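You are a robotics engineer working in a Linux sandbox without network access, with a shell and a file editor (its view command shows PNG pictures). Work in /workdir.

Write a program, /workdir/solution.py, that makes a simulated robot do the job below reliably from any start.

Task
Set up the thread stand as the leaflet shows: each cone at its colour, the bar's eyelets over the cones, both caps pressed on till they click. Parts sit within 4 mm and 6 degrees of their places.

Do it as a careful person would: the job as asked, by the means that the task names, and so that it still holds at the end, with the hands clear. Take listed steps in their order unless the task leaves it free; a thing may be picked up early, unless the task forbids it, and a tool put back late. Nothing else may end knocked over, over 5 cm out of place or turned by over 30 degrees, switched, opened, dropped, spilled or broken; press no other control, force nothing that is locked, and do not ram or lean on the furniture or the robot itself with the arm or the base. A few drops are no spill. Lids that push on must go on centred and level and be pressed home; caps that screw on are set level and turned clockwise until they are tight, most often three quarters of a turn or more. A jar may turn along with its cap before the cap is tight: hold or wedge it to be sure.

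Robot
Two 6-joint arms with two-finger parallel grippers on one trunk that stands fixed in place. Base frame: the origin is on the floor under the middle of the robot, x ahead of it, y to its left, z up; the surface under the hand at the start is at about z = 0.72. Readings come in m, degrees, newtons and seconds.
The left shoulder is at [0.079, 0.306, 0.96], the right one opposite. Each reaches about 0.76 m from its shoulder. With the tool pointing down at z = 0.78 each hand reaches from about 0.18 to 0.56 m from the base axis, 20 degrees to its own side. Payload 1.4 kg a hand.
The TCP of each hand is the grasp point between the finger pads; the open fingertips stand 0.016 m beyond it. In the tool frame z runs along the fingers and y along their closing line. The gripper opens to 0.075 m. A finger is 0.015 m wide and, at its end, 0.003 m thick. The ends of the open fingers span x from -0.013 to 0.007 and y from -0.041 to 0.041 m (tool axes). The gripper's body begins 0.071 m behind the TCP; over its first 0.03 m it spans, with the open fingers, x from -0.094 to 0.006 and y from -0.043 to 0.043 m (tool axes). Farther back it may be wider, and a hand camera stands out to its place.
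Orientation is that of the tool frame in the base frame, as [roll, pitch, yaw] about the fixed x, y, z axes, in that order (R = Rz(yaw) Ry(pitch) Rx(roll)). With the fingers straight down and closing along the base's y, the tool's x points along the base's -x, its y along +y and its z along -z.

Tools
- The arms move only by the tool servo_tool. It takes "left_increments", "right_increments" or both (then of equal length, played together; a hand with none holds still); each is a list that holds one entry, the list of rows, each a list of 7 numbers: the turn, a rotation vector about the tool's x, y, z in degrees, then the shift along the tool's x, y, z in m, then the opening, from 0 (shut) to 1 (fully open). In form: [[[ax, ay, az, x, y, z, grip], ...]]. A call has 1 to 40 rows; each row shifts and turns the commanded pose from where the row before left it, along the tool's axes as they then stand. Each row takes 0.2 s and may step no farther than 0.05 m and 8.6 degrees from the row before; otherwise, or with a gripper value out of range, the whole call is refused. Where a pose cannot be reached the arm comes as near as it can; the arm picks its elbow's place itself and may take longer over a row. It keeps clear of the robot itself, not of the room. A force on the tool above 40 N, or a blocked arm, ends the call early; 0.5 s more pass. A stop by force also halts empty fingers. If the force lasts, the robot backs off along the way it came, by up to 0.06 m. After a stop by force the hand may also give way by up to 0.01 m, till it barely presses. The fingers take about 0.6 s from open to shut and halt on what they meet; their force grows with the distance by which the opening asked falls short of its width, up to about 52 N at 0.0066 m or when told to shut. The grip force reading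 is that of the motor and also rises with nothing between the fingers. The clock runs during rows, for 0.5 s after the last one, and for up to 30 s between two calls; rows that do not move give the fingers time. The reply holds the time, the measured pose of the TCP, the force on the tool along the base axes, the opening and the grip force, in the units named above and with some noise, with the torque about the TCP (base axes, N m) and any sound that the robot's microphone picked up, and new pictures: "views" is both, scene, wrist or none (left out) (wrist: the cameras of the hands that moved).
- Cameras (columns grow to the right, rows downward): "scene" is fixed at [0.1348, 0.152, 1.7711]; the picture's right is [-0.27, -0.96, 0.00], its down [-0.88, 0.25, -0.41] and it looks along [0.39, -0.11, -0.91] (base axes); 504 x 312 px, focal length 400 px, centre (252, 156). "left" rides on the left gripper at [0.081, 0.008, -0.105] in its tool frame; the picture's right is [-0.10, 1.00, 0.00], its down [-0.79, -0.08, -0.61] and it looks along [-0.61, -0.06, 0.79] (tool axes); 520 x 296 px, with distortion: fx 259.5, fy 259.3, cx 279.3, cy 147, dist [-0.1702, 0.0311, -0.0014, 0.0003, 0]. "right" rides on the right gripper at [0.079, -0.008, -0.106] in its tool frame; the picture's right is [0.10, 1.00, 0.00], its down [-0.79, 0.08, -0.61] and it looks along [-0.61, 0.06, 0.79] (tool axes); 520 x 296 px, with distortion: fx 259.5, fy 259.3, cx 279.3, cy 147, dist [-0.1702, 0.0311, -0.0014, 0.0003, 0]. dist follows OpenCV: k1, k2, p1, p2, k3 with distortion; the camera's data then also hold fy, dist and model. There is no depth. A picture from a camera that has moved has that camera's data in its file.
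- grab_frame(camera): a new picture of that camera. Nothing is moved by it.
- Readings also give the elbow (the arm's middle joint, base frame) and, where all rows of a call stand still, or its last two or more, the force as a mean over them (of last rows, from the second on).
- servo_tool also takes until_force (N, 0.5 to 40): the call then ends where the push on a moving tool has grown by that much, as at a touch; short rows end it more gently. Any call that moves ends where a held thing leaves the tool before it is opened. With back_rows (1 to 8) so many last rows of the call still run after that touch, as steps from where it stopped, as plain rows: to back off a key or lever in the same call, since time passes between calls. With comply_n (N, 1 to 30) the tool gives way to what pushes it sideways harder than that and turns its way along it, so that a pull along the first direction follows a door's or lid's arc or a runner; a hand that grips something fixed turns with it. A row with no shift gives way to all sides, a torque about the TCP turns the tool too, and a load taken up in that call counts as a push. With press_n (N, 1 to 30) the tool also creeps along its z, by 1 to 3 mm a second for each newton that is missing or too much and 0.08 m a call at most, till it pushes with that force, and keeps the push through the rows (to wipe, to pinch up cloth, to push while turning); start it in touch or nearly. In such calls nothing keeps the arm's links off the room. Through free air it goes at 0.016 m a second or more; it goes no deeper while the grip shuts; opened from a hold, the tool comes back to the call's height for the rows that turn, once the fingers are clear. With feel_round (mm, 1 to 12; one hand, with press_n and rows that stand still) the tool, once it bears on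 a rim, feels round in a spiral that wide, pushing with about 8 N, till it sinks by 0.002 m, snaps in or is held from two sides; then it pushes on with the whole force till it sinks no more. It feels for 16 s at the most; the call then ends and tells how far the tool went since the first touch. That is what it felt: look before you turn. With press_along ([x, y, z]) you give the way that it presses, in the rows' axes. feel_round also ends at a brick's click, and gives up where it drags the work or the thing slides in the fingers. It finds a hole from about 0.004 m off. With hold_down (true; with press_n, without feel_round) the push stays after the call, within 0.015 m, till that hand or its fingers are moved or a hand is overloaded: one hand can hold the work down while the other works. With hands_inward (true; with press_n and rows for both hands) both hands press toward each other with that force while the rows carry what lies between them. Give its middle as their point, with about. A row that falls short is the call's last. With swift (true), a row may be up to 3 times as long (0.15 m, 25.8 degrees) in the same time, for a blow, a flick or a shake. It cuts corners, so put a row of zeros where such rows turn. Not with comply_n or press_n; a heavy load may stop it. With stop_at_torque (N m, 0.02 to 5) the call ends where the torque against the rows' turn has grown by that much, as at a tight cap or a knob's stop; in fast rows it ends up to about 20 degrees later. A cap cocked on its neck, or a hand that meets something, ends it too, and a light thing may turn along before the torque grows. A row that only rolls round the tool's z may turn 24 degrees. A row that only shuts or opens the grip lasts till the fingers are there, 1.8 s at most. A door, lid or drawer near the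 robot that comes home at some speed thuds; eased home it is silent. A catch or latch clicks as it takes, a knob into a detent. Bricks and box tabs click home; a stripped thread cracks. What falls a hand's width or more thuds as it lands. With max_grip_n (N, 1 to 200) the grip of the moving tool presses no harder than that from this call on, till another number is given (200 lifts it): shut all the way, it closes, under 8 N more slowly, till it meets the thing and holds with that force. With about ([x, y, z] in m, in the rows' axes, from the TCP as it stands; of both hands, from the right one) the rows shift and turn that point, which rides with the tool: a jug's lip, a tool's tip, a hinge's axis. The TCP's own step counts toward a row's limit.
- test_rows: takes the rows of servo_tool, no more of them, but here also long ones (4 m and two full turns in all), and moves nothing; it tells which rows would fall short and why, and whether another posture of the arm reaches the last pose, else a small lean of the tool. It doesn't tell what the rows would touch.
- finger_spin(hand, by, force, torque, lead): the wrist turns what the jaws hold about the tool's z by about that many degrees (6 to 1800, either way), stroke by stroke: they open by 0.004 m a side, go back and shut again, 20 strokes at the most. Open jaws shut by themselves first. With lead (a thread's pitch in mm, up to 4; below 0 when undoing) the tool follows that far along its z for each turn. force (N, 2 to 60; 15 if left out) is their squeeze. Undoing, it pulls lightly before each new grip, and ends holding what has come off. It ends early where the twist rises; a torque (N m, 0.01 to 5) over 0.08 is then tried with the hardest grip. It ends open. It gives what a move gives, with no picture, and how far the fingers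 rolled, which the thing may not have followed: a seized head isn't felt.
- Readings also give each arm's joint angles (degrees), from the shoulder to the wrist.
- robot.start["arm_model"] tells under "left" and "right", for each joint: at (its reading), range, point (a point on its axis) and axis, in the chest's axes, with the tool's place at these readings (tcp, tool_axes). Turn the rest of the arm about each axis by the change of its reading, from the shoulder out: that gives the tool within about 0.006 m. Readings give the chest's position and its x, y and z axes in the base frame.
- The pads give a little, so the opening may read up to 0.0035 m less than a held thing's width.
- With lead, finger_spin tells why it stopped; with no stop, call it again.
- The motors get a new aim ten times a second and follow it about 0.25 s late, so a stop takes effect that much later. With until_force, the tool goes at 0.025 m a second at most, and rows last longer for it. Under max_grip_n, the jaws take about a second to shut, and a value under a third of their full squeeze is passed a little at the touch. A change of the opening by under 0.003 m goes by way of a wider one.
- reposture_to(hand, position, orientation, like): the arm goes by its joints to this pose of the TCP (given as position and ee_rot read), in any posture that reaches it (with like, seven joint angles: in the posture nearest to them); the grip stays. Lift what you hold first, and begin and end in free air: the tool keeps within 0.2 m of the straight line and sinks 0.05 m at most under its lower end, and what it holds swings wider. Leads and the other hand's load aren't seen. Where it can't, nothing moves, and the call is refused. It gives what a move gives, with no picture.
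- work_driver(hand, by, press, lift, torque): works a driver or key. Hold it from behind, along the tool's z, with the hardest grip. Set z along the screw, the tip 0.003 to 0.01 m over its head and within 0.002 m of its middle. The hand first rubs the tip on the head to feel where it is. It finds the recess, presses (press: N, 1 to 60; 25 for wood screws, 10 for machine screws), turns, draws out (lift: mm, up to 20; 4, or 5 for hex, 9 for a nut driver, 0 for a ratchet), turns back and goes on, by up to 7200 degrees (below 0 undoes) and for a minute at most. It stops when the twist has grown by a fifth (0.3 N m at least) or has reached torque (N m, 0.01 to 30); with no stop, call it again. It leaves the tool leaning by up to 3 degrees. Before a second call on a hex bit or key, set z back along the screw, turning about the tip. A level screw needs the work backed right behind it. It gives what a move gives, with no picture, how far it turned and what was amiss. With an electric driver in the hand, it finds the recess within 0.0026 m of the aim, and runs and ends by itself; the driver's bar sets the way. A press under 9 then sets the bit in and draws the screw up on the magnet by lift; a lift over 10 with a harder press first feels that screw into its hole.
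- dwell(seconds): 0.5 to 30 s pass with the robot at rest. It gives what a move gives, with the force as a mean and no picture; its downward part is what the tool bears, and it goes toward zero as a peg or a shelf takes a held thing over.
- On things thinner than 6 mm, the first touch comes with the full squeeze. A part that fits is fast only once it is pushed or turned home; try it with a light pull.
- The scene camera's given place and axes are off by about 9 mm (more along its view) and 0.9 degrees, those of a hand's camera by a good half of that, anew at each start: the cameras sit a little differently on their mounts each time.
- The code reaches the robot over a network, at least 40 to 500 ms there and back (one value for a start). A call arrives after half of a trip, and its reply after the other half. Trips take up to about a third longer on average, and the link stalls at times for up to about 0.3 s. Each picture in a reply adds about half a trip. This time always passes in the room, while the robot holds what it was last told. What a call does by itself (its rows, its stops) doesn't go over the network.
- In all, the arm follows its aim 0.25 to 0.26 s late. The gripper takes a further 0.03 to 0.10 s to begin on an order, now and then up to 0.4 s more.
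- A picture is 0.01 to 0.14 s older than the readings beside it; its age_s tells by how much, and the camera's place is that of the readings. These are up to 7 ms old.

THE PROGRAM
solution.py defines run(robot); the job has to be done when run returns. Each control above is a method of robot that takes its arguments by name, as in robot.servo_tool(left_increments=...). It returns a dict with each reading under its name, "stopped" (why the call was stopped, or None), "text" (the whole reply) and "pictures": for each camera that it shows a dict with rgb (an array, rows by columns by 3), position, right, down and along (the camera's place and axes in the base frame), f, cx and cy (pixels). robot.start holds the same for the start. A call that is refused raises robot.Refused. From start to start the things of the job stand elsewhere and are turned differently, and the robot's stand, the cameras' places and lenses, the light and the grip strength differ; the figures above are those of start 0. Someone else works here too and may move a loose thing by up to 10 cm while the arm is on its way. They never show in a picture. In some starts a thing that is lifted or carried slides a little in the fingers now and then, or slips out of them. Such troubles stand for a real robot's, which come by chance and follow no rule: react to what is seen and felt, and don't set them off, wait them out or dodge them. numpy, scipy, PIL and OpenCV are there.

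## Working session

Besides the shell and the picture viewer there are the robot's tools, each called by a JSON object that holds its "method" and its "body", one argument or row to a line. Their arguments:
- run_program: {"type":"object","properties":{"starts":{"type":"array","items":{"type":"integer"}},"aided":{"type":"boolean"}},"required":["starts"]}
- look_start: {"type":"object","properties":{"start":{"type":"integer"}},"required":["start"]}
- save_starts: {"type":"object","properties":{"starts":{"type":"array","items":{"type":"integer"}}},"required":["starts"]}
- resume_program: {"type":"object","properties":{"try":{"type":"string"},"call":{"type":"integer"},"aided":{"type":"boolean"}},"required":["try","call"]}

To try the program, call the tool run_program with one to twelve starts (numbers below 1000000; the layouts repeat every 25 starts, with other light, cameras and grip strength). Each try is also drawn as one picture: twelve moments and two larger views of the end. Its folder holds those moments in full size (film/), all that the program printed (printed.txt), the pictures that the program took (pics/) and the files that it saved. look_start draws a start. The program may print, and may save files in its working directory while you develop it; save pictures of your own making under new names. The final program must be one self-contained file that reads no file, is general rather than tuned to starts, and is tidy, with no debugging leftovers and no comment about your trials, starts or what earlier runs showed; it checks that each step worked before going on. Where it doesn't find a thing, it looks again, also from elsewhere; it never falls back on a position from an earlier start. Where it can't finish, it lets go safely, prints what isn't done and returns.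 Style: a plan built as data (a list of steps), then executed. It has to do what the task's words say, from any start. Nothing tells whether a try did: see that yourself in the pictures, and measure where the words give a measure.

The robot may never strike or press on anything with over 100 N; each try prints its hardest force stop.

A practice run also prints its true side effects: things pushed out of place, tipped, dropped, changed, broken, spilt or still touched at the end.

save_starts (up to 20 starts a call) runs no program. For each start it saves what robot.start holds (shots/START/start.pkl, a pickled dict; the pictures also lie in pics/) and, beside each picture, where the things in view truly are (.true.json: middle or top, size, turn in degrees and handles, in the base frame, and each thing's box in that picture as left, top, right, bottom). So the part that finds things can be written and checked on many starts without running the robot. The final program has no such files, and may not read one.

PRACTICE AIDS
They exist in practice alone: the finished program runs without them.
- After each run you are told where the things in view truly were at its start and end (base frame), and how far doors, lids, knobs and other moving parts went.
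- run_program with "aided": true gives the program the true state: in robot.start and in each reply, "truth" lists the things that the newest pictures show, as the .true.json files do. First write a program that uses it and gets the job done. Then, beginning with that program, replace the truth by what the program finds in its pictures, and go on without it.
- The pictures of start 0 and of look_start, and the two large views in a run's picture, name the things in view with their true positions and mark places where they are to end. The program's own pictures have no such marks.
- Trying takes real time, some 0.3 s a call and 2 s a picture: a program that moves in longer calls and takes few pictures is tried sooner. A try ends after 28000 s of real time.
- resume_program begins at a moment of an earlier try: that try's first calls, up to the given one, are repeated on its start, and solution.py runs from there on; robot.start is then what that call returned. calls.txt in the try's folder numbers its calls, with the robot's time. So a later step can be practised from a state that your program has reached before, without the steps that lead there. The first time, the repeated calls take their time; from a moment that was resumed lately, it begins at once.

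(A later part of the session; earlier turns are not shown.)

```bash
cd /workdir && ls && wc -l src/*.py && cat build.py
```

```text
__pycache__
ba0.pkl
ba0.py
bases.pkl
build.py
cal1.py
cal2.py
cal3.py
ck.py
dev.py
e1.py
e2.py
e3.py
fing.pkl
fing.py
fr.py
harness.py
kin.py
lag.py
lag2.py
lag3.py
leaf0.py
lv.py
ov.py
pics
rl.py
runs
shfit.py
shots
sm.py
solution.py
src
src_v1
src_v2
src_v3
start0
sub.py
syn.py
t1.py
t10.py
t11.py
t12.py
t13.py
t14.py
t15.py
t16.py
t17.py
t18.py
t19.py
t2.py
t20.py
t21.py
t22.py
t23.py
t24.py
t25.py
t26.py
t3.py
t4.py
t5.py
t6.py
t7.py
t8.py
t9.py
tab.py
up.py
v
vis.py
x1.py
x2.py
   169 src/a_geom.py
   327 src/b_shapes.py
   172 src/c_see.py
   224 src/d_belief.py
   376 src/e_scene.py
   180 src/f_move.py
   160 src/g_plan.py
   506 src/h_job.py
  2114 total
# build.py [final] | [RUN CALL] [extra.py]
import glob,sys
s=''.join(open(f).read() for f in sorted(glob.glob('/workdir/src/[a-y]_*.py')))
a=sys.argv[1:]; extra=''.join(open(x).read() for x in a if x.endswith('.py')); a=[x for x in a if not x.endswith('.py')]
if a!=['final']: s+=open('/workdir/harness.py').read()+'RESUME=%r\n'%((a[0],int(a[1])) if a else None,)+extra
open('/workdir/solution.py','w').write(s); compile(s,'s','exec')
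```

```bash
cd /workdir && cat src/a_geom.py src/b_shapes.py
```

```text
"""Sets up the thread stand with two arms, by eye and by touch.

One Kalman filter holds the places of all things and the errors of both arms; it is fed by
fitting the outlines of the things to the hand cameras' pictures. The plan is a list of steps,
each of which brings one part to its seat and looks whether it sits there.
"""
import contextlib
import functools
import itertools
from collections import namedtuple

import cv2
import numpy as np
from scipy.spatial.transform import Rotation

MM = 1e-3
DEG = np.pi / 180
TABLE = 0.72
X, Y, Z = 0, 1, 2
UP = np.array([0.0, 0.0, 1.0])
norm = np.linalg.norm


# ---------------------------------------------------------------- poses (4 x 4, also in stacks)

def shift(p):
    p = np.asarray(p, float)
    pose = np.tile(np.eye(4), p.shape[:-1] + (1, 1))
    pose[..., :3, 3] = p
    return pose


def turn(axis, angle):
    angle = np.asarray(angle, float)
    pose = np.tile(np.eye(4), angle.shape + (1, 1))
    i, j = (axis + 1) % 3, (axis + 2) % 3
    pose[..., i, i] = pose[..., j, j] = np.cos(angle)
    pose[..., j, i] = np.sin(angle)
    pose[..., i, j] = -np.sin(angle)
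    return pose


def from_twist(step):
    """The pose for a shift and a rotation vector."""
    step = np.asarray(step, float)
    pose = shift(step[..., :3])
    pose[..., :3, :3] = Rotation.from_rotvec(step[..., 3:]).as_matrix()
    return pose


def to_twist(pose):
    return np.r_[pose[:3, 3], Rotation.from_matrix(pose[:3, :3]).as_rotvec()]


def inverse(pose):
    out = pose.copy()
    out[..., :3, :3] = np.swapaxes(pose[..., :3, :3], -1, -2)
    out[..., :3, 3:] = -out[..., :3, :3] @ pose[..., :3, 3:]
    return out


def apply(pose, points):
    points = np.asarray(points, float)
    if points.ndim == 1:
        return pose[..., :3, :3] @ points + pose[..., :3, 3]
    return points @ np.swapaxes(pose[..., :3, :3], -1, -2) + pose[..., None, :3, 3]


def adjoint(pose):
    """Carries a small twist from the pose's own axes to those of its parent."""
    out = np.zeros((6, 6))
    out[:3, :3] = out[3:, 3:] = pose[:3, :3]
    out[:3, 3:] = np.cross(pose[:3, 3], pose[:3, :3].T).T
    return out


def spread(mm, degrees):
    """The covariance of a pose with these standard deviations along and about its axes."""
    return np.diag(np.r_[np.ones(3) * mm * MM, np.ones(3) * degrees * DEG] ** 2)


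def place_of(pose):
    return pose[..., :3, 3]


def heading(pose):
    return np.arctan2(pose[..., 1, 0], pose[..., 0, 0])


def bearing(vector):
    return np.arctan2(vector[..., 1], vector[..., 0])


def wrapped(angle):
    return (angle + np.pi) % (2 * np.pi) - np.pi


def lean(pose):
    return np.arccos(np.clip(pose[..., 2, 2], -1, 1))


def lies(pose):
    return np.abs(pose[..., 2, 2]) < 0.7


def raised(pose, height):
    return shift(np.multiply.outer(height, UP)) @ pose


def circle(middle, radius):
    angles = np.arange(8) * np.pi / 4
    return middle + radius * np.c_[np.cos(angles), np.sin(angles), 0 * angles]


def pointing(azimuth, tilt):
    """Fingers down, then leant by tilt toward the azimuth."""
    return turn(Z, azimuth) @ turn(Y, np.pi - np.asarray(tilt))


# ---------------------------------------------------------------- the arm's kinematics

AXES = (Z, Y, Y, Y, X, Z)
LINKS = shift([(0, 0, 0), (0.02, 0, 0), (0, 0, 0.264), (0, 0, 0.2522), (0, 0, 0.074), (0, 0, 0)])
FLANGE = shift((0.044, 0, 0.16635))
LIMITS = np.array([(-130, -80, 14, -68, -80, -112), (130, 110, 152, 96, 80, 112)]) * DEG


def forward(q):
    """The frames of the six joints and of the tool, from the arm's root."""
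    frames, pose = [], np.eye(4)
    for i, axis in enumerate(AXES):
        pose = pose @ LINKS[i] @ turn(axis, q[..., i])
        frames.append(pose)
    return np.stack(frames + [pose @ FLANGE], -3)


def backward(tool):
    """Joint angles for a tool pose given from the arm's root; a stretched elbow if too far."""
    wrist = place_of(tool @ inverse(FLANGE))
    yaw = bearing(wrist)
    rest = turn(Z, -yaw) @ tool
    pitch = np.arctan2(rest[..., 0, 2], rest[..., 2, 2])
    upper, fore, hand = LINKS[2:5, 2, 3]
    out = np.hypot(wrist[..., 0], wrist[..., 1]) - LINKS[1, 0, 3] - hand * np.sin(pitch)
    up = wrist[..., 2] - hand * np.cos(pitch)
    elbow = np.arccos(np.clip((out ** 2 + up ** 2 - upper ** 2 - fore ** 2) / (2 * upper * fore), -1, 1))
    shoulder = np.arctan2(out, up) - np.arctan2(fore * np.sin(elbow), upper + fore * np.cos(elbow))
    return np.stack([yaw, shoulder, elbow, wrapped(pitch - shoulder - elbow),
                     -np.arcsin(np.clip(rest[..., 1, 2], -1, 1)),
                     np.arctan2(rest[..., 1, 0], rest[..., 1, 1])], -1)


def jacobian(frames):
    """The tool's twist, in its own axes, for each joint's turn."""
    local = inverse(frames[6]) @ frames[:6]
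    axes = local[np.arange(6), :3, AXES]
    return np.r_[np.cross(place_of(local), axes).T, axes.T]


def weight_torques(frames):
    """About what each joint bears of the arm's own weight, in N m."""
    p = place_of(frames)
    middles = np.stack([(p[..., 1, :] + p[..., 2, :]) / 2, (p[..., 2, :] + p[..., 3, :]) / 2,
                        p[..., 4, :], apply(frames[..., 6, :, :], (-0.03, 0, -0.1))], -2)
    weights = 9.81 * np.array([1.3, 1.0, 0.6, 0.7]) * (np.array([1, 2, 3, 5]) >= np.arange(6)[:, None])
    levers = weights @ middles - weights.sum(1)[:, None] * p[..., :6, :]
    axes = np.stack([frames[..., i, :3, axis] for i, axis in enumerate(AXES)], -2)
    return (np.cross(UP, levers) * axes).sum(-1)


# ---------------------------------------------------------------- shapes (built in mm, kept in m)

class Shape:
    """A solid made of boxes and turned bodies, with the edges that a camera sees of it, running anticlockwise."""

    def __init__(self):
        self.points, self.tangents, self.faces, self.sharp = [], [], [], []
        self.boxes, self.frusta, self.flanks = [], [], []
        self.probes = []

    def edge(self, points, tangents, faces=np.zeros((2, 3)), sharp=True):
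        """Edge points between two faces; one that isn't sharp shows only on the silhouette."""
        count = len(points)
        self.points += list(np.asarray(points) * MM)
        self.tangents += list(np.broadcast_to(tangents, (count, 3)))
        self.faces += list(np.broadcast_to(faces, (count, 2, 3)))
        self.sharp += [sharp] * count

    def line(self, a, b, count, **looks):
        a, b = np.array(a, float), np.array(b, float)
        self.edge(a + np.outer((np.arange(count) + 0.5) / count, b - a), (b - a) / norm(b - a), **looks)

    def rectangle(self, x0, x1, y0, y1, z, counts):
        corners = [(x0, y0, z), (x1, y0, z), (x1, y1, z), (x0, y1, z)]
        for i in range(4):
            self.line(corners[i - 1], corners[i], counts[(i + 1) % 2])

    def box(self, low, high):
        self.boxes.append((np.array(low) * MM, np.array(high) * MM))

    def ring(self, middle, radius, count, slopes=((0, 0), (0, 0)), sharp=True):
        angle = (np.arange(count) + 0.5) * 2 * np.pi / count
        out = np.c_[np.cos(angle), np.sin(angle), 0 * angle]
        faces = np.stack([out * dz - UP * dr for dr, dz in slopes], 1)
        self.edge(np.array(middle) + radius * out, np.cross(UP, out), faces, sharp)

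    def rod(self, a, b, radius_a, radius_b, count=0):
        """A frustum, with so many points on each of its two flanks."""
        frustum = np.r_[a, b, radius_a, radius_b] * MM
        self.frusta.append(frustum)
        self.flanks += [np.r_[frustum, (i + 0.5) / count] for i in range(count)]

    def lathe(self, x, y, profile, pitch, sharp=(), bare=()):
        """An upright turned body; its profile runs upward, and its points lie pitch apart."""
        steps = np.diff(np.r_[[(0, profile[0][1])], profile, [(0, profile[-1][1])]], axis=0)
        for i, (radius, z) in enumerate(profile):
            if i not in bare:
                self.ring((x, y, z), radius, max(6, round(2 * np.pi * radius / pitch)), steps[i:i + 2], i in sharp)
        for (r0, z0), (r1, z1) in zip(profile, profile[1:]):
            if z1 > z0:
                self.rod((x, y, z0), (x, y, z1), r0, r1, round((z1 - z0) / pitch))

    def paint(self, colour, points):
        """Points that show this colour from any side."""
        self.probes.append((colour, np.array(points) * MM))

    def done(self):
        self.points, self.tangents = np.reshape(self.points, (-1, 3)), np.reshape(self.tangents, (-1, 3))
        self.faces, self.sharp = np.reshape(self.faces, (-1, 2, 3)), np.array(self.sharp, bool)
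        self.frusta, self.flanks = np.reshape(self.frusta, (-1, 8)), np.reshape(self.flanks, (-1, 9))
        self.boxes = np.reshape(self.boxes, (-1, 2, 3))
        self.skin = np.concatenate([self.points] + [self.grazing(np.array(eye))[0]
                                                    for eye in ((9.0, 0.1, 1), (0.1, 9.0, 1))])
        self.hull = np.r_[np.zeros((1, 3)), self.skin[::max(1, len(self.skin) // 70)]]
        corners = np.r_[self.skin, self.boxes.reshape(-1, 3), self.frusta[:, :6].reshape(-1, 3)]
        self.low, self.high = corners.min(0), corners.max(0)
        self.middle = (self.low + self.high) / 2
        self.size = norm(corners - self.middle, axis=1).max()
        return self

    def grazing(self, eye):
        """Where the sight lines from eye touch the flanks of the turned bodies."""
        a, b, ra, rb, share = np.split(self.flanks, [3, 6, 7, 8], 1)
        length = norm(b - a, axis=1, keepdims=True)
        axis = (b - a) / length
        height = ((eye - a) * axis).sum(1, keepdims=True)
        toward = eye - a - height * axis
        distance = norm(toward, axis=1, keepdims=True) + 1e-9
        cosine = (ra + (rb - ra) * height / length) / distance
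        ok = np.tile(np.abs(cosine[:, 0]) < 0.95, 2)
        side = np.sqrt(np.maximum(1 - cosine ** 2, 0)) * np.cross(axis, toward)
        out = np.stack([cosine * toward + side, cosine * toward - side]) / distance
        along = b - a + (rb - ra) * out
        return (a + ra * out + share * along).reshape(-1, 3)[ok], (along / length * [[[1]], [[-1]]]).reshape(-1, 3)[ok]

    def edges(self, eye):
        """The edge points that are seen from eye, and their tangents."""
        facing = np.einsum('nfk,nk->nf', self.faces, eye - self.points) >= 0
        shown = (facing.sum(1) == 1) | (facing.all(1) & self.sharp)
        points, tangents = self.grazing(eye)
        points, tangents = np.r_[self.points[shown], points], np.r_[self.tangents[shown], tangents]
        free = ~self.hides(eye, points, -0.3 * MM)
        return points[free], tangents[free]

    def cylindrical(self, points):
        """For each frustum: the points' heights along it and offsets from its axis, and its length."""
        a, b = self.frusta[:, None, :3], self.frusta[:, None, 3:6]
        length = norm(b - a, axis=2)
        axis = (b - a) / length[..., None]
        height = ((points - a) * axis).sum(2)
        return height, points - a - height[..., None] * axis, length

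    def hides(self, eye, points, margin):
        """Which of the points lie behind the solid, grown by margin."""
        hidden = np.zeros(len(points), bool)
        sight = eye - points + 1e-12
        for low, high in self.boxes:
            a, b = (low - margin - points) / sight, (high + margin - points) / sight
            hidden |= np.minimum(a, b).max(1, initial=0) < np.maximum(a, b).min(1, initial=1)
        height, offset, length = self.cylindrical(points)
        eye_height, eye_offset, _ = self.cylindrical(eye[None])
        climb, drift = eye_height - height + 1e-12, eye_offset - offset
        a, b = (-margin - height) / climb, (length + margin - height) / climb
        first, last = np.maximum(np.minimum(a, b), 0), np.minimum(np.maximum(a, b), 1)
        taper = (self.frusta[:, 7:8] - self.frusta[:, 6:7]) / length
        radius, growth = self.frusta[:, 6:7] + margin + taper * height, taper * climb
        square = (drift ** 2).sum(2) - growth ** 2
        linear = (offset * drift).sum(2) - radius * growth
        constant = (offset ** 2).sum(2) - radius ** 2
        nearest = np.clip(-linear / np.maximum(square, 1e-12), first, last)
        least = np.min([(square * t + 2 * linear) * t + constant for t in (first, last, nearest)], 0)
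        return hidden | ((first < last) & (least < 0)).any(0)

    def distance(self, points):
        """How far the points lie outside the solid."""
        height, offset, length = self.cylindrical(points)
        radius = self.frusta[:, 6:7] + (self.frusta[:, 7:8] - self.frusta[:, 6:7]) * np.clip(height / length, 0, 1)
        radial, axial = norm(offset, axis=2) - radius, np.abs(height - length / 2) - length / 2
        gaps = [np.stack([radial, axial, radial * 0 - 1], -1)]
        gaps += [np.maximum(low - points, points - high)[None] for low, high in self.boxes]
        gaps = np.concatenate(gaps)
        return (norm(np.maximum(gaps, 0), axis=2) + np.minimum(gaps.max(2), 0)).min(0)


SPINDLES = (112.5, 37.5, -37.5, -112.5)
SOCKETS = (75.0, -75.0)
SOCKET_X, LABEL_X = 55.7, -34.8
PLATE, PAD, SOCKET_TOP, SPINDLE_TOP = 14.0, 8.0, 46.8, 81.6
SHOULDER, MAST_TOP, BAR = 164.6, 185.6, 11.8
THREADS = ('blue', 'brown', 'white', 'red')


def base_shape():
    shape = Shape()
    shape.box((-42.2, -149.7, 0), (71, 149.7, PLATE - 0.6))
    shape.rectangle(-42.2, 71, -149.7, 149.7, PLATE - 0.6, (20, 50))
    for y in SPINDLES:
        shape.rectangle(LABEL_X - 4.4, LABEL_X + 4.4, y - 17.9, y + 17.9, PLATE + 0.1, (3, 10))
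        shape.lathe(0, y, [(4, PLATE), (4, 78.3), (1.7, SPINDLE_TOP)], 5, bare=(0, 1))
    for y in SOCKETS:
        shape.lathe(SOCKET_X, y, [(12.4, PLATE), (12.4, SOCKET_TOP)], 4, sharp=(1,))
        shape.ring((SOCKET_X, y, SOCKET_TOP), 6.85, 14)
    shape.paint('plate', [(x, y, PLATE) for x in (-30, -10, 20) for y in (-140, -75, 0, 75, 140)])
    shape.paint('vivid', [(LABEL_X, y + dy, PLATE) for y in SPINDLES for dy in (-10, 0, 10)])
    return shape.done()


def pad_shape():
    shape = Shape()
    shape.lathe(0, 0, [(25.8, 0.1), (25.8, 7.4)], 2.5)
    shape.ring((0, 0, 7.4), 5.6, 10)
    shape.paint('black', [(17 * np.cos(a), 17 * np.sin(a), 4) for a in np.arange(8) * np.pi / 4])
    return shape.done()


def holder_shape():
    shape = Shape()
    shape.lathe(0, 0, [(13.45, 0), (12.8, 21.6), (9.8, 29.9)], 2, sharp=(2,))
    shape.ring((0, 0, 29.9), 4.3, 12)
    shape.paint('yellow', [(x, y, 12) for x in (-5, 5) for y in (-5, 5)] + [(0, 0, 6), (0, 0, 18)])
    return shape.done()


def cone_shape(colour):
    shape = Shape()
    shape.lathe(0, 0, [(18.3, 0), (25.4, 10.8), (18, 80.6), (14.7, 84.4), (9.6, 84.4), (8.95, 93.8)], 3.5, sharp=(4, 5))
    shape.ring((0, 0, 93.8), 5.8, 14)
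    shape.paint(colour, [(x, y, z) for x in (-8, 8) for y in (-8, 8) for z in (16, 36, 56)])
    return shape.done()


MAST = np.array([(6.85, 0), (6.85, SHOULDER), (3.4, SHOULDER), (3.4, 183), (1.4, MAST_TOP)])
RACK_SEATS = [(0, 36, 4), (0, -36, 4)]


def rack_shape(masts):
    """The wooden block that the masts stand in."""
    shape = Shape()
    shape.box((-30, -65, 0), (30, 65, 36))
    shape.rectangle(-30, 30, -65, 65, 36, (8, 24))
    for a in (-1, 1):
        shape.line((30 * a, -65 * a, 0), (30 * a, 65 * a, 0), 24, faces=[(a, 0, 0), -UP], sharp=False)
        for b in (-1, 1):
            shape.line((30 * a, 65 * b, 0), (30 * a, 65 * b, 36), 7, faces=[(a, 0, 0), (0, b, 0)])
    shape.paint('wood', [(x, y, 22) for x in (-14, 14) for y in (-50, -15, 15, 50)])
    for x, y, z in RACK_SEATS[:masts]:
        shape.lathe(x, y, MAST + (0, z), 4, bare=(2, 3))
    return shape.done()


def mast_shape():
    shape = Shape()
    shape.lathe(0, 0, MAST, 3, bare=(2, 3))
    shape.paint('steel', [(0, 0, z) for z in range(60, 161, 20)])
    return shape.done()


def bar_shape():
    shape = Shape()
    shape.box((-11, -125, 0), (11, 125, 11.6))
    shape.rectangle(-11, 11, -125, 125, 11.6, (5, 40))
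    for a in (-1, 1):
        shape.line((11 * a, -125 * a, 0), (11 * a, 125 * a, 0), 30, faces=[(a, 0, 0), -UP], sharp=False)
    for y in SOCKETS:
        shape.ring((0, y, 11.6), 4.05, 14)
    for y in SPINDLES:
        shape.rod((-12, y, 6.2), (-48, y, 6.2), 1.1, 1.1, 7)
        shape.lathe(-56, y, [(5.9, 5.85), (5.9, 6.55)], 4)
    shape.paint('white', [(0, y, 8) for y in (-118, -95, -50, -25, 0, 25, 50, 95, 118)])
    return shape.done()


def cap_shape():
    shape = Shape()
    shape.lathe(0, 0, [(9.6, 0), (9.7, 11), (8.6, 14.3), (5.5, 16)], 1.6)
    shape.paint('black', [(x, y, 8) for x in (-3, 3) for y in (-3, 3)])
    return shape.done()


def leaflet_shape():
    """The leaning card, and the space under it that no hand gets into."""
    shape = Shape()
    shape.box((0, -211, -8), (305, 211, 0))
    shape.box((0, -150, -260), (305, 150, 0))
    for y in (-210, 210):
        shape.line((15, y, 0), (285, y, 0), 34)
    return shape.done()


def boxes_shape(*boxes):
    shape = Shape()
    for low, high in boxes:
        shape.box(low, high)
    return shape.done()


def resting(shape, pitch):
    """The shape's pose on a level surface, pitched by so many degrees, with its middle over the origin."""
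    pose = turn(Y, pitch * DEG) @ shift(-shape.middle[2] * UP)
    return raised(pose, -apply(pose, shape.skin)[:, 2].min())


CONES = tuple(colour + ' cone' for colour in THREADS)
RACKS = ('rack', 'rack with one mast', 'rack with two masts')
OBLONG = ('bar', *RACKS)
SHAPES = {
    'base': base_shape(), 'pad': pad_shape(), 'holder': holder_shape(), 'mast': mast_shape(),
    'bar': bar_shape(), 'cap': cap_shape(),
    **{cone: cone_shape(colour) for cone, colour in zip(CONES, THREADS)},
    **{rack: rack_shape(masts) for masts, rack in enumerate(RACKS)},
    'leaflet': leaflet_shape(),
    'trunk': boxes_shape(((-300, -450, 0), (175, 450, 900))),
    'walls': boxes_shape(((-600, -700, -100), (400, -502, 600)), ((288, -700, -100), (400, 700, 600)),
                         ((-250, 490, -100), (400, 700, 350))),
}
PITCHES = {'holder': (0, 91.7, 180), 'mast': (0, 90), 'cap': (0, 90, 180), **dict.fromkeys(CONES, (0, 96))}
STANCES = {kind: [resting(shape, pitch) for pitch in PITCHES.get(kind, (0,))]
           for kind, shape in SHAPES.items() if len(shape.skin)}
LEAFLET_PLACES = shift([(0.089, y * MM, 0) for y in range(-50, 51)]) @ turn(Y, -60 * DEG)
TABLE_TOP = np.array([(-0.195, -0.502), (0.288, 0.41)])

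# Brightness and hues against the table's: the middle and the half width.
COLOURS = {
    'plate': ((0.05, -0.15, -0.32), (0.3, 0.05, 0.08)),
    'black': ((-1.15, -0.15, -0.32), (0.35, 0.08, 0.12)),
    'yellow': ((-0.4, 0.06, 1.15), (0.5, 0.12, 0.5)),
    'blue': ((-0.5, -0.46, -0.9), (0.45, 0.16, 0.28)),
    'brown': ((-0.85, 0.16, 0.04), (0.4, 0.11, 0.17)),
    'white': ((0.2, -0.11, -0.24), (0.4, 0.05, 0.09)),
    'red': ((-0.7, 0.95, 0.15), (0.45, 0.35, 0.2)),
    'wood': ((-0.08, 0.08, 0.11), (0.42, 0.07, 0.1)),
    'steel': ((0.0, -0.06, -0.17), (0.4, 0.09, 0.18)),
}

# One finger's corners in the tool frame, y counted from its pad.
FINGER = np.array([(-54.9, 2.7, -40.7), (-17.85, 0.15, 0.75), (-4.5, 0.1, 15.7), (6.2, 0, 15.6),
                   (6.75, 2.7, 15.9), (6.9, 7.45, -11.6), (7.15, 23.2, -49.8)])
FINGER_ROOT = np.array([(7.5, 24, -60), (0, 28, -75), (-90, 20, -75), (-90, 4, -70)])
PALM = np.array([(7, -50, -56), (7, 50, -56), (7, 70, -100), (7, -70, -100)])


def both_fingers(corners, opening):
    return [(corners + (0, opening / 2 / MM, 0)) * (1, side, 1) for side in (1, -1)]


def fingers_shape(opening):
    shape = Shape()
    for corners, way in zip(both_fingers(FINGER, opening), (1, -1)):
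        for a, b, count in zip(corners, corners[1:], (10, 8, 4, 2, 10, 14)):
            shape.line(*[a + 0.06 * (b - a), b - 0.06 * (b - a)][::way], count)
    return shape.done()


@functools.cache
def hand_balls(opening):
    """Balls (x, y, z, radius) that fill the gripper and its camera, in the tool frame."""
    balls = []
    for corners in both_fingers(np.r_[FINGER, FINGER_ROOT], opening):
        for path in ((2, 1, 0, 10), (3, 4, 5, 6), (2, 5), (1, 6), (3, 1)):
            for a, b in zip(corners[list(path)], corners[list(path[1:])]):
                balls += [(*p, 0) for p in np.linspace(a, b, int(norm(b - a) / 11) + 2)]
    balls += [(x, y, -85, 14) for x in (-80, -56, -32, -8) for y in (-32, 0, 32)]
    balls += [(-44, 0, -125, 38), (-44, 0, -166, 42), (80, 0, -106, 19), (50, 0, -112, 8), (20, 0, -118, 8)]
    return np.unique(np.round(balls, 1), axis=0) * MM


COARSE_HAND = np.array([(0, 0, -10, 42), (-40, 0, -70, 65), (-44, 0, -150, 50), (80, 0, -106, 25)]) * MM


@functools.cache
def hand_shape(opening):
    """The gripper as it hides things from the other hand's camera."""
    half = opening / 2 / MM
    return boxes_shape(((-18, -half - 8, -12), (7, half + 8, 16)), ((-55, -half - 20, -42), (7, half + 20, -12)),
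                       ((-94, -half - 28, -200), (7, half + 28, -42)), ((7, -20, -125), (98, 20, -88)))
```

```bash
cd /workdir && cat src/c_see.py src/d_belief.py
```

```text
# ---------------------------------------------------------------- pictures

Fit = namedtuple('Fit', 'pose weight pull score count')
SWELL = 0.3  # pixels by which blur may move a whole outline out or in


def merit(fit):
    return (fit.score - 0.35) * fit.count


class Picture:
    """One picture of a hand camera. All points given to it are in the camera's own frame."""

    def __init__(self, data):
        self.rgb = data['rgb'].astype(np.float32)
        self.size = np.array(self.rgb.shape[1::-1])
        self.focal = np.array([data['f'], data.get('fy', data['f'])])
        self.centre = np.array([data['cx'], data['cy']])
        self.lens = np.array(data.get('dist', np.zeros(5)), float)
        self.masked = np.zeros(self.rgb.shape[:2], np.uint8)
        self.maps = {}
        self.tint = None

    def pixels(self, points):
        depth = np.maximum(points[..., 2], 1e-3)
        x, y = points[..., 0] / depth, points[..., 1] / depth
        k1, k2, p1, p2, k3 = self.lens
        r2 = x * x + y * y
        radial = 1 + r2 * (k1 + r2 * (k2 + r2 * k3))
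        bent = np.stack([x * radial + 2 * p1 * x * y + p2 * (r2 + 2 * x * x),
                         y * radial + 2 * p2 * x * y + p1 * (r2 + 2 * y * y)], -1)
        return np.clip(bent * self.focal + self.centre, -9999, 9999)

    def cells(self, pixels, border=3):
        """Rows and columns of the pixels, and which of them show the room."""
        ok = ((pixels > border) & (pixels < self.size - 1 - border)).all(-1)
        index = np.where(ok[..., None], pixels, 0).round().astype(int)
        return index[..., 1], index[..., 0], ok & (self.masked[index[..., 1], index[..., 0]] == 0)

    def mask_gripper(self, tool, opening):
        for corners in both_fingers(np.r_[FINGER, FINGER_ROOT], opening) + [PALM]:
            rim = np.concatenate([np.linspace(a, b, 5) for a, b in zip(corners, np.roll(corners, -1, 0))])
            cv2.fillPoly(self.masked, [self.pixels(apply(tool, rim * MM)).round().astype(np.int32)], 1)
        self.masked = cv2.dilate(self.masked, np.ones((5, 5), np.uint8))

    def outline(self, shape, pose, blockers=(), anywhere=False):
        """The shape's edge points that are in sight, with their pixels and their normals in the picture."""
        points, tangents = shape.edges(place_of(inverse(pose)))
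        seen = apply(pose, points)
        pixels = self.pixels(seen)
        ok = (seen[:, 2] > 0.02) & (self.cells(pixels)[2] | anywhere) & self.unblocked(seen, blockers)
        along = self.pixels(apply(pose, points[ok] + 1e-4 * tangents[ok])) - pixels[ok]
        return points[ok], pixels[ok], along[:, ::-1] * (-1, 1) / (norm(along, axis=1, keepdims=True) + 1e-12)

    @staticmethod
    def unblocked(points, blockers):
        free = np.ones(len(points), bool)
        for shape, pose, margin in blockers:
            back = inverse(pose)
            free &= ~shape.hides(place_of(back), apply(back, points), margin)
        return free

    def slopes(self, pose, points, normals):
        """How far the edge points move along their normals for a twist of the shape."""
        moved = self.pixels(apply(pose, points + 1e-5 * np.r_[np.zeros((1, 3)), np.eye(3)][:, None]))
        slope = ((moved[1:] - moved[0]) * normals).sum(2).T / 1e-5
        return np.c_[slope, np.cross(points, slope)]

    def steps_across(self, pixels, normals, reach):
        """The places and heights of the colour steps along each normal."""
        offsets = np.arange(-reach - 2, reach + 2.01, 0.5)
        grid = (pixels[:, None, None] + offsets[:, None, None] * normals[:, None, None]
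                + np.array([-1, 0, 1])[:, None] * (normals[:, ::-1] * (1, -1))[:, None, None])
        values = cv2.remap(self.rgb, grid.reshape(len(pixels), -1, 2).astype(np.float32), None,
                           cv2.INTER_CUBIC, borderMode=cv2.BORDER_REPLICATE)
        values = values.reshape(len(pixels), -1, 3, 3).mean(2)
        height = norm(values[:, 3:] - values[:, :-3], axis=2)
        before, here, after = height[:, :-2], height[:, 1:-1], height[:, 2:]
        peak = (here > before) & (here >= after)
        finer = 0.25 * (before - after) / np.minimum(before - 2 * here + after, -1e-6)
        return offsets[1:-4] + 0.75 + np.where(peak, finer, 0), np.where(peak, here, 0)

    def fit(self, shape, expected, doubt, blockers=(), start=None, slack=3.0):
        """Draws the shape's outline onto the picture's edges, from slack pixels off."""
        pose = expected if start is None else start
        for width in [w for w in (4.0, 2.5, 1.6) if w <= slack] + [1.1, 0.7]:
            points, pixels, normals = self.outline(shape, pose, blockers)
            if len(points) < 6:
                return Fit(pose, np.zeros((6, 6)), np.zeros(6), 0.0, 0)
            offsets, heights = self.steps_across(pixels, normals, np.ceil(2.5 * width))
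            strength = np.minimum(heights / 12, 1) ** 2 * np.sqrt(np.minimum(heights / 40, 1))
            slopes, home, step = self.slopes(pose, points, normals), to_twist(inverse(pose) @ expected), np.zeros(6)
            for _ in range(4):
                belief = strength * np.exp(-0.5 * ((offsets - (slopes @ step)[:, None]) / width) ** 2)
                total = belief.sum(1)
                trust = total / (total + 0.15)
                swelling = trust @ slopes / (trust.sum() + (width / SWELL) ** 2)
                weighted = (slopes - swelling).T * trust / width ** 2
                weight, pull = weighted @ slopes, weighted @ ((belief * offsets).sum(1) / (total + 1e-9))
                step = home + doubt @ np.linalg.solve(np.eye(6) + weight @ doubt, pull - weight @ home)
            pose = pose @ from_twist(step)
        return Fit(pose, weight, pull - weight @ step, trust.mean(), len(trust))

    def edge_map(self, blur):
        """For eight directions, how near each pixel lies to an edge across that direction."""
        if blur not in self.maps:
            smooth = cv2.GaussianBlur(self.rgb, (0, 0), 0.8)
            gx, gy = cv2.Sobel(smooth, cv2.CV_32F, 1, 0) / 8, cv2.Sobel(smooth, cv2.CV_32F, 0, 1) / 8
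            xx, xy, yy = (gx * gx).sum(2), (gx * gy).sum(2), (gy * gy).sum(2)
            strength = np.minimum(np.sqrt(xx + yy) / 10, 1) * (self.masked == 0)
            angle = 0.5 * np.arctan2(2 * xy, xx - yy)
            layers = [(strength * np.cos(angle - k * np.pi / 8) ** 8).astype(np.float32) for k in range(8)]
            self.maps[blur] = np.array([cv2.GaussianBlur(cv2.dilate(layer, np.ones((blur, blur), np.uint8)),
                                                         (0, 0), blur / 3) for layer in layers])
        return self.maps[blur]

    def edge_scores(self, shape, typical, poses, blur, blockers=()):
        """How well the outline, as it looks at a typical pose, meets edges at each of the poses."""
        points, _, normals = self.outline(shape, typical, blockers, anywhere=True)
        every = max(1, len(points) // 70)
        direction = np.round(bearing(normals[::every]) / (np.pi / 8)).astype(int) % 8
        rows, columns, ok = self.cells(self.pixels(apply(poses, points[::every])))
        return ((self.edge_map(blur)[direction, rows, columns] - 0.35) * ok).sum(1) / max(1, len(direction))

    def step_scores(self, shape, typical, poses, blockers):
        """Like edge_scores, for an outline between two plain areas; thin printed lines don't count."""
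        points, _, normals = self.outline(shape, typical, blockers)
        pixels, logs = self.pixels(apply(poses, points)), np.log(cv2.medianBlur(self.rgb, 5) + 6)
        sides = [self.cells(pixels + side * normals) for side in (-2, 2)]
        steps = norm(logs[sides[0][:2]] - logs[sides[1][:2]], axis=-1) * sides[0][2] * sides[1][2]
        return np.sqrt(np.minimum(steps, 0.4)).sum(-1)

    def search(self, shape, expected, doubt, blockers=(), start=None, within=None, draws=1500, tries=3):
        """Like fit, for a shape whose place is known too roughly for that."""
        start = expected if start is None else start
        steps = np.random.default_rng(0).multivariate_normal(np.zeros(6), doubt if within is None else within,
                                                             draws, method='eigh', check_valid='ignore')
        scores = self.edge_scores(shape, start, start @ from_twist(steps), 5, blockers)
        fits = [self.fit(shape, expected, doubt, blockers, start @ from_twist(steps[i]))
                for i in np.argsort(-scores)[:tries]]
        return max(fits, key=merit)

    def features(self):
        """Brightness and two hues for each pixel, as logarithms."""
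        if 'features' not in self.maps:
            logs = np.log(cv2.GaussianBlur(self.rgb, (0, 0), 0.7) + 6)
            self.maps['features'] = logs @ np.array([[1 / 3, 1, 0.5], [1 / 3, -1, 0.5], [1 / 3, 0, -1]], np.float32)
        return self.maps['features']

    def colour_map(self, colour):
        """How much each pixel looks like the colour, measured against the table's."""
        if colour not in self.maps:
            if colour == 'vivid':
                self.maps[colour] = np.max([self.colour_map(c) for c in THREADS], 0)
            else:
                middle, width = COLOURS[colour]
                off = np.maximum(np.abs(self.features() - self.tint - middle) / width - 1, 0)
                self.maps[colour] = np.exp(-2 * (off ** 2).sum(2))
        return self.maps[colour]

    def colour_scores(self, shape, poses, blockers=()):
        """The share of the shape's painted points that show their colour, and the share in sight."""
        scores, shares = [], []
        for colour, points in shape.probes:
            seen = apply(poses, points)
            rows, columns, ok = self.cells(self.pixels(seen))
            ok &= self.unblocked(seen.reshape(-1, 3), blockers).reshape(ok.shape)
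            scores.append((self.colour_map(colour)[rows, columns] * ok).sum(-1) / np.maximum(ok.sum(-1), 1))
            shares.append(ok.mean(-1))
        return np.mean(scores, 0), np.mean(shares, 0)


# ---------------------------------------------------------------- what the robot believes

class Belief:
    """A Kalman filter over a tree of poses. Doubts are twists in each pose's own axes."""

    def __init__(self):
        self.doubt = np.zeros((0, 0))
        self.members = []

    def add(self, member, doubt):
        member.slots = len(self.doubt) + np.arange(len(doubt))
        self.doubt = np.pad(self.doubt, (0, len(doubt)))
        self.members.append(member)
        self.loosen(member, doubt)
        return member

    def remove(self, member):
        self.members.remove(member)
        self.doubt = np.delete(np.delete(self.doubt, member.slots, 0), member.slots, 1)
        for other in self.members:
            other.slots = other.slots - len(member.slots) * (other.slots > member.slots[0])

    def loosen(self, member, doubt):
        self.doubt[np.ix_(member.slots, member.slots)] += doubt

    def fade(self, slots, keep, doubt):
        """Keeps only a share of what is known about these slots, and adds new doubt."""
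        self.doubt[slots] *= keep
        self.doubt[:, slots] *= keep
        self.doubt[np.ix_(slots, slots)] += doubt

    def reset(self, thing, parent, local, doubt):
        thing.parent, thing.local = parent, local
        self.fade(thing.slots, 0, doubt)

    def slopes(self, member):
        out = np.zeros((6, len(self.doubt)))
        if member is not None:
            if member.parent is not None:
                out = adjoint(inverse(member.local)) @ self.slopes(member.parent)
            out[:, member.slots] += member.own_slopes()
        return out

    def relative(self, origin, member):
        """The member's pose as seen from origin (None is the room), and its slopes over the state."""
        pose = member.pose if origin is None else inverse(origin.pose) @ member.pose
        return pose, self.slopes(member) - adjoint(inverse(pose)) @ self.slopes(origin)

    def doubt_between(self, origin, member):
        slopes = self.relative(origin, member)[1]
        return slopes @ self.doubt @ slopes.T

    def attach(self, thing, parent):
        """From now on the thing rides with this parent."""
        local, slopes = self.relative(parent, thing)
        change = np.eye(len(self.doubt))
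        change[thing.slots] = slopes
        self.doubt = change @ self.doubt @ change.T
        thing.parent, thing.local = parent, local

    def spin(self, thing, angle):
        """Turns the frame of a round thing about its axis, which changes nothing."""
        change = np.eye(len(self.doubt))
        change[np.ix_(thing.slots, thing.slots)] = adjoint(turn(Z, -angle))
        self.doubt = change @ self.doubt @ change.T
        thing.local = thing.local @ turn(Z, angle)

    def surprise(self, origin, member, measured, weight):
        """The squared distance, in standard deviations, of a measured pose from the expected one."""
        pose, slopes = self.relative(origin, member)
        off = to_twist(inverse(pose) @ measured)
        return off @ np.linalg.solve(np.eye(6) + weight @ slopes @ self.doubt @ slopes.T, weight @ off)

    def absorb(self, origin, member, measured, weight, pull=np.zeros(6)):
        """Takes in a measured pose of the member, with its inverse covariance."""
        total = np.zeros(len(self.doubt))
        for _ in range(4):
            pose, slopes = self.relative(origin, member)
            off = to_twist(inverse(pose) @ measured) + slopes @ total
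            linked = self.doubt @ slopes.T
            gain = linked @ np.linalg.inv(np.eye(6) + weight @ slopes @ linked)
            step = gain @ (weight @ off + pull) - total
            total += step
            for other in self.members:
                other.correct(step[other.slots])
            if np.abs(step).max() < 2e-3:
                break
        self.doubt -= gain @ weight @ linked.T
        self.doubt = (self.doubt + self.doubt.T) / 2


class Thing:
    """Anything with a pose: a part, the stand, a camera."""

    def __init__(self, kind, parent, local):
        self.kind, self.parent, self.local = kind, parent, local
        self.seat = None
        self.sightings = self.misses = self.tries = 0

    @property
    def shape(self):
        return SHAPES[self.kind]

    @property
    def pose(self):
        return self.local if self.parent is None else self.parent.pose @ self.local

    @property
    def middle(self):
        return apply(self.pose, self.shape.middle)

    @staticmethod
    def own_slopes():
        return np.eye(6)

    def correct(self, step):
        self.local = self.local @ from_twist(step)


FRICTION = np.array([0.28, 0.8, 0.6, 0.6, 0.48, 0.33]) * DEG
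PLAY = np.array([3.0, 0.8, 0.5, 0.2, 1.9, 1.1]) * 1e-3
USUAL = np.array([0, 35, 60, 50, 0, 0]) * DEG
REST = np.array([8, -12, 95, 82, 0, 0]) * DEG
DRIFT = np.array([0.06, 0.07, 0.1, 0.12, 0.1, 0.1]) * DEG
FLEX = 0.08  # what share of a joint's strain bends the link beyond it


class Arm:
    """One arm: its readings, and the errors that lie between them and the fingers' true pose.

    The errors are, six of each: the joints' zeros, gains, sag and play, a drift that is
    forgotten as the arm moves, the pose of the arm's root and that of the fingers.
    """

    parent = None

    def __init__(self, side, start, belief):
        self.side, self.belief = side, belief
        model = start['arm_model'][side]
        self.root = shift(np.add(start['chest position'], (*model['point'][0][:2], model['point'][1][2])))
        self.errors = np.zeros(42)
        self.errors[18:24] = -PLAY
        widths = np.r_[[0.04] * 6, [0.008] * 6, [0.005] * 6, [0.0006] * 6, DRIFT]
        belief.add(self, np.diag(np.r_[widths ** 2, np.diag(spread(7, 1.2)), np.diag(spread(1.5, 0.4))]))
        self.slack, self.strain = np.zeros(6), np.zeros(6)
        self.q = self.joints_in(start)
        self.command = self.q.copy()
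        self.opening = start[side + '_opening']
        self.lead = np.array([-FRICTION, FRICTION])
        self.grip = 1.0
        self.adrift = True
        self.held = self.hold = None
        self.refresh()
        self.rest = self.true_frames(REST * (np.sign(self.root[1, 3]), 1, 1, 1, 1, 1))
        picture = start['pictures'][side]
        mount = shift(picture['position'])
        mount[:3, :3] = Rotation.from_matrix(np.c_[picture['right'], picture['down'], picture['along']]).as_matrix()
        self.camera = belief.add(Thing('camera', self, inverse(self.read_pose(start)) @ mount), spread(6, 0.6))

    def read_pose(self, reply):
        pose = shift(reply[self.side + '_position'])
        pose[:3, :3] = Rotation.from_euler('xyz', reply[self.side + '_ee_rot'], degrees=True).as_matrix()
        return pose

    def joints_in(self, reply):
        """The joint angles, made finer than they are read by way of the tool's position."""
        q = np.radians(reply[self.side + '_joint angles'])[[0, 1, 3, 4, 5, 6]] + np.radians([0, 0, -13.77, 13.79, -90, 0])
        q = q * (-1, 1, 1, 1, -1, -1) if self.side == 'left' else q
        frames = forward(q)
        off = to_twist(inverse(self.root @ frames[6]) @ self.read_pose(reply)) * (7, 7, 7, 1, 1, 1)
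        slopes = jacobian(frames) * np.c_[[7, 7, 7, 1, 1, 1]]
        return q + np.linalg.solve(slopes.T @ slopes + np.eye(6), slopes.T @ off)

    @staticmethod
    def bends(q, slack):
        return np.stack(np.broadcast_arrays(1.0, q - USUAL, weight_torques(forward(q)), slack, 1.0), -2)

    def true_frames(self, q, slack=0.0):
        bent = q + (self.bends(q, slack) * self.errors[:30].reshape(5, 6)).sum(-2)
        frames = self.root @ from_twist(self.errors[30:36]) @ forward(bent)
        frames[..., 6, :, :] = frames[..., 6, :, :] @ from_twist(self.errors[36:])
        return frames

    def joints_for(self, pose, slack=0.0):
        """The readings at which the fingers truly stand at the pose, and how far inside their limits."""
        bent = backward(inverse(self.root @ from_twist(self.errors[30:36])) @ pose @ inverse(from_twist(self.errors[36:])))
        q = bent
        for _ in range(2):
            q = bent - (self.bends(q, slack) * self.errors[:30].reshape(5, 6)).sum(-2)
        room = np.minimum(q - LIMITS[0], LIMITS[1] - q).min(-1)
        return q, np.where(bent[..., 2] > 0, room, -1.0)

    def refresh(self):
        self.frames = self.true_frames(self.q - FLEX * self.strain, self.slack)
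        self.pose = self.frames[6]

    def own_slopes(self):
        joints = jacobian(self.frames)
        root = adjoint(inverse(self.pose) @ self.root @ from_twist(self.errors[30:36]))
        return np.concatenate([joints * row for row in self.bends(self.q, self.slack)] + [root, np.eye(6)], 1)

    def correct(self, step):
        self.errors += step
        self.refresh()

    def follow(self, reply, commands=()):
        """Takes in the readings after these commands: on which side of its play each joint lies, and
        its strain, which is its lag beyond what friction explains."""
        q, motor, last = self.joints_in(reply), self.q, self.q
        for command in commands:
            motor = np.clip(motor, command - FRICTION, command + FRICTION)
            stop = np.where(np.abs(motor - q) > 0.35 * DEG, motor, last)
            self.slack, last = np.clip(self.slack + (stop - last) / PLAY, -1, 1), stop
        lag = commands[-1] - q if len(commands) else np.zeros(6)
        strain = lag - np.clip(lag, -2.5 * FRICTION, 2.5 * FRICTION)
        self.slack = np.where(strain, np.sign(strain), np.clip(self.slack + (q - last) / PLAY, -1, 1))
        way = norm(q - self.q) + 10 * norm(strain - self.strain)
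        keep = np.exp(-(way + 0.01 * (way > 0.1 * DEG)) / 0.4)
        self.errors[24:30] *= keep
        self.belief.fade(self.slots[24:30], keep, np.diag(DRIFT ** 2 + (2 * FLEX * norm(strain)) ** 2) * (1 - keep ** 2))
        self.q, self.strain, self.opening = q, strain, reply[self.side + '_opening']
        self.refresh()
```

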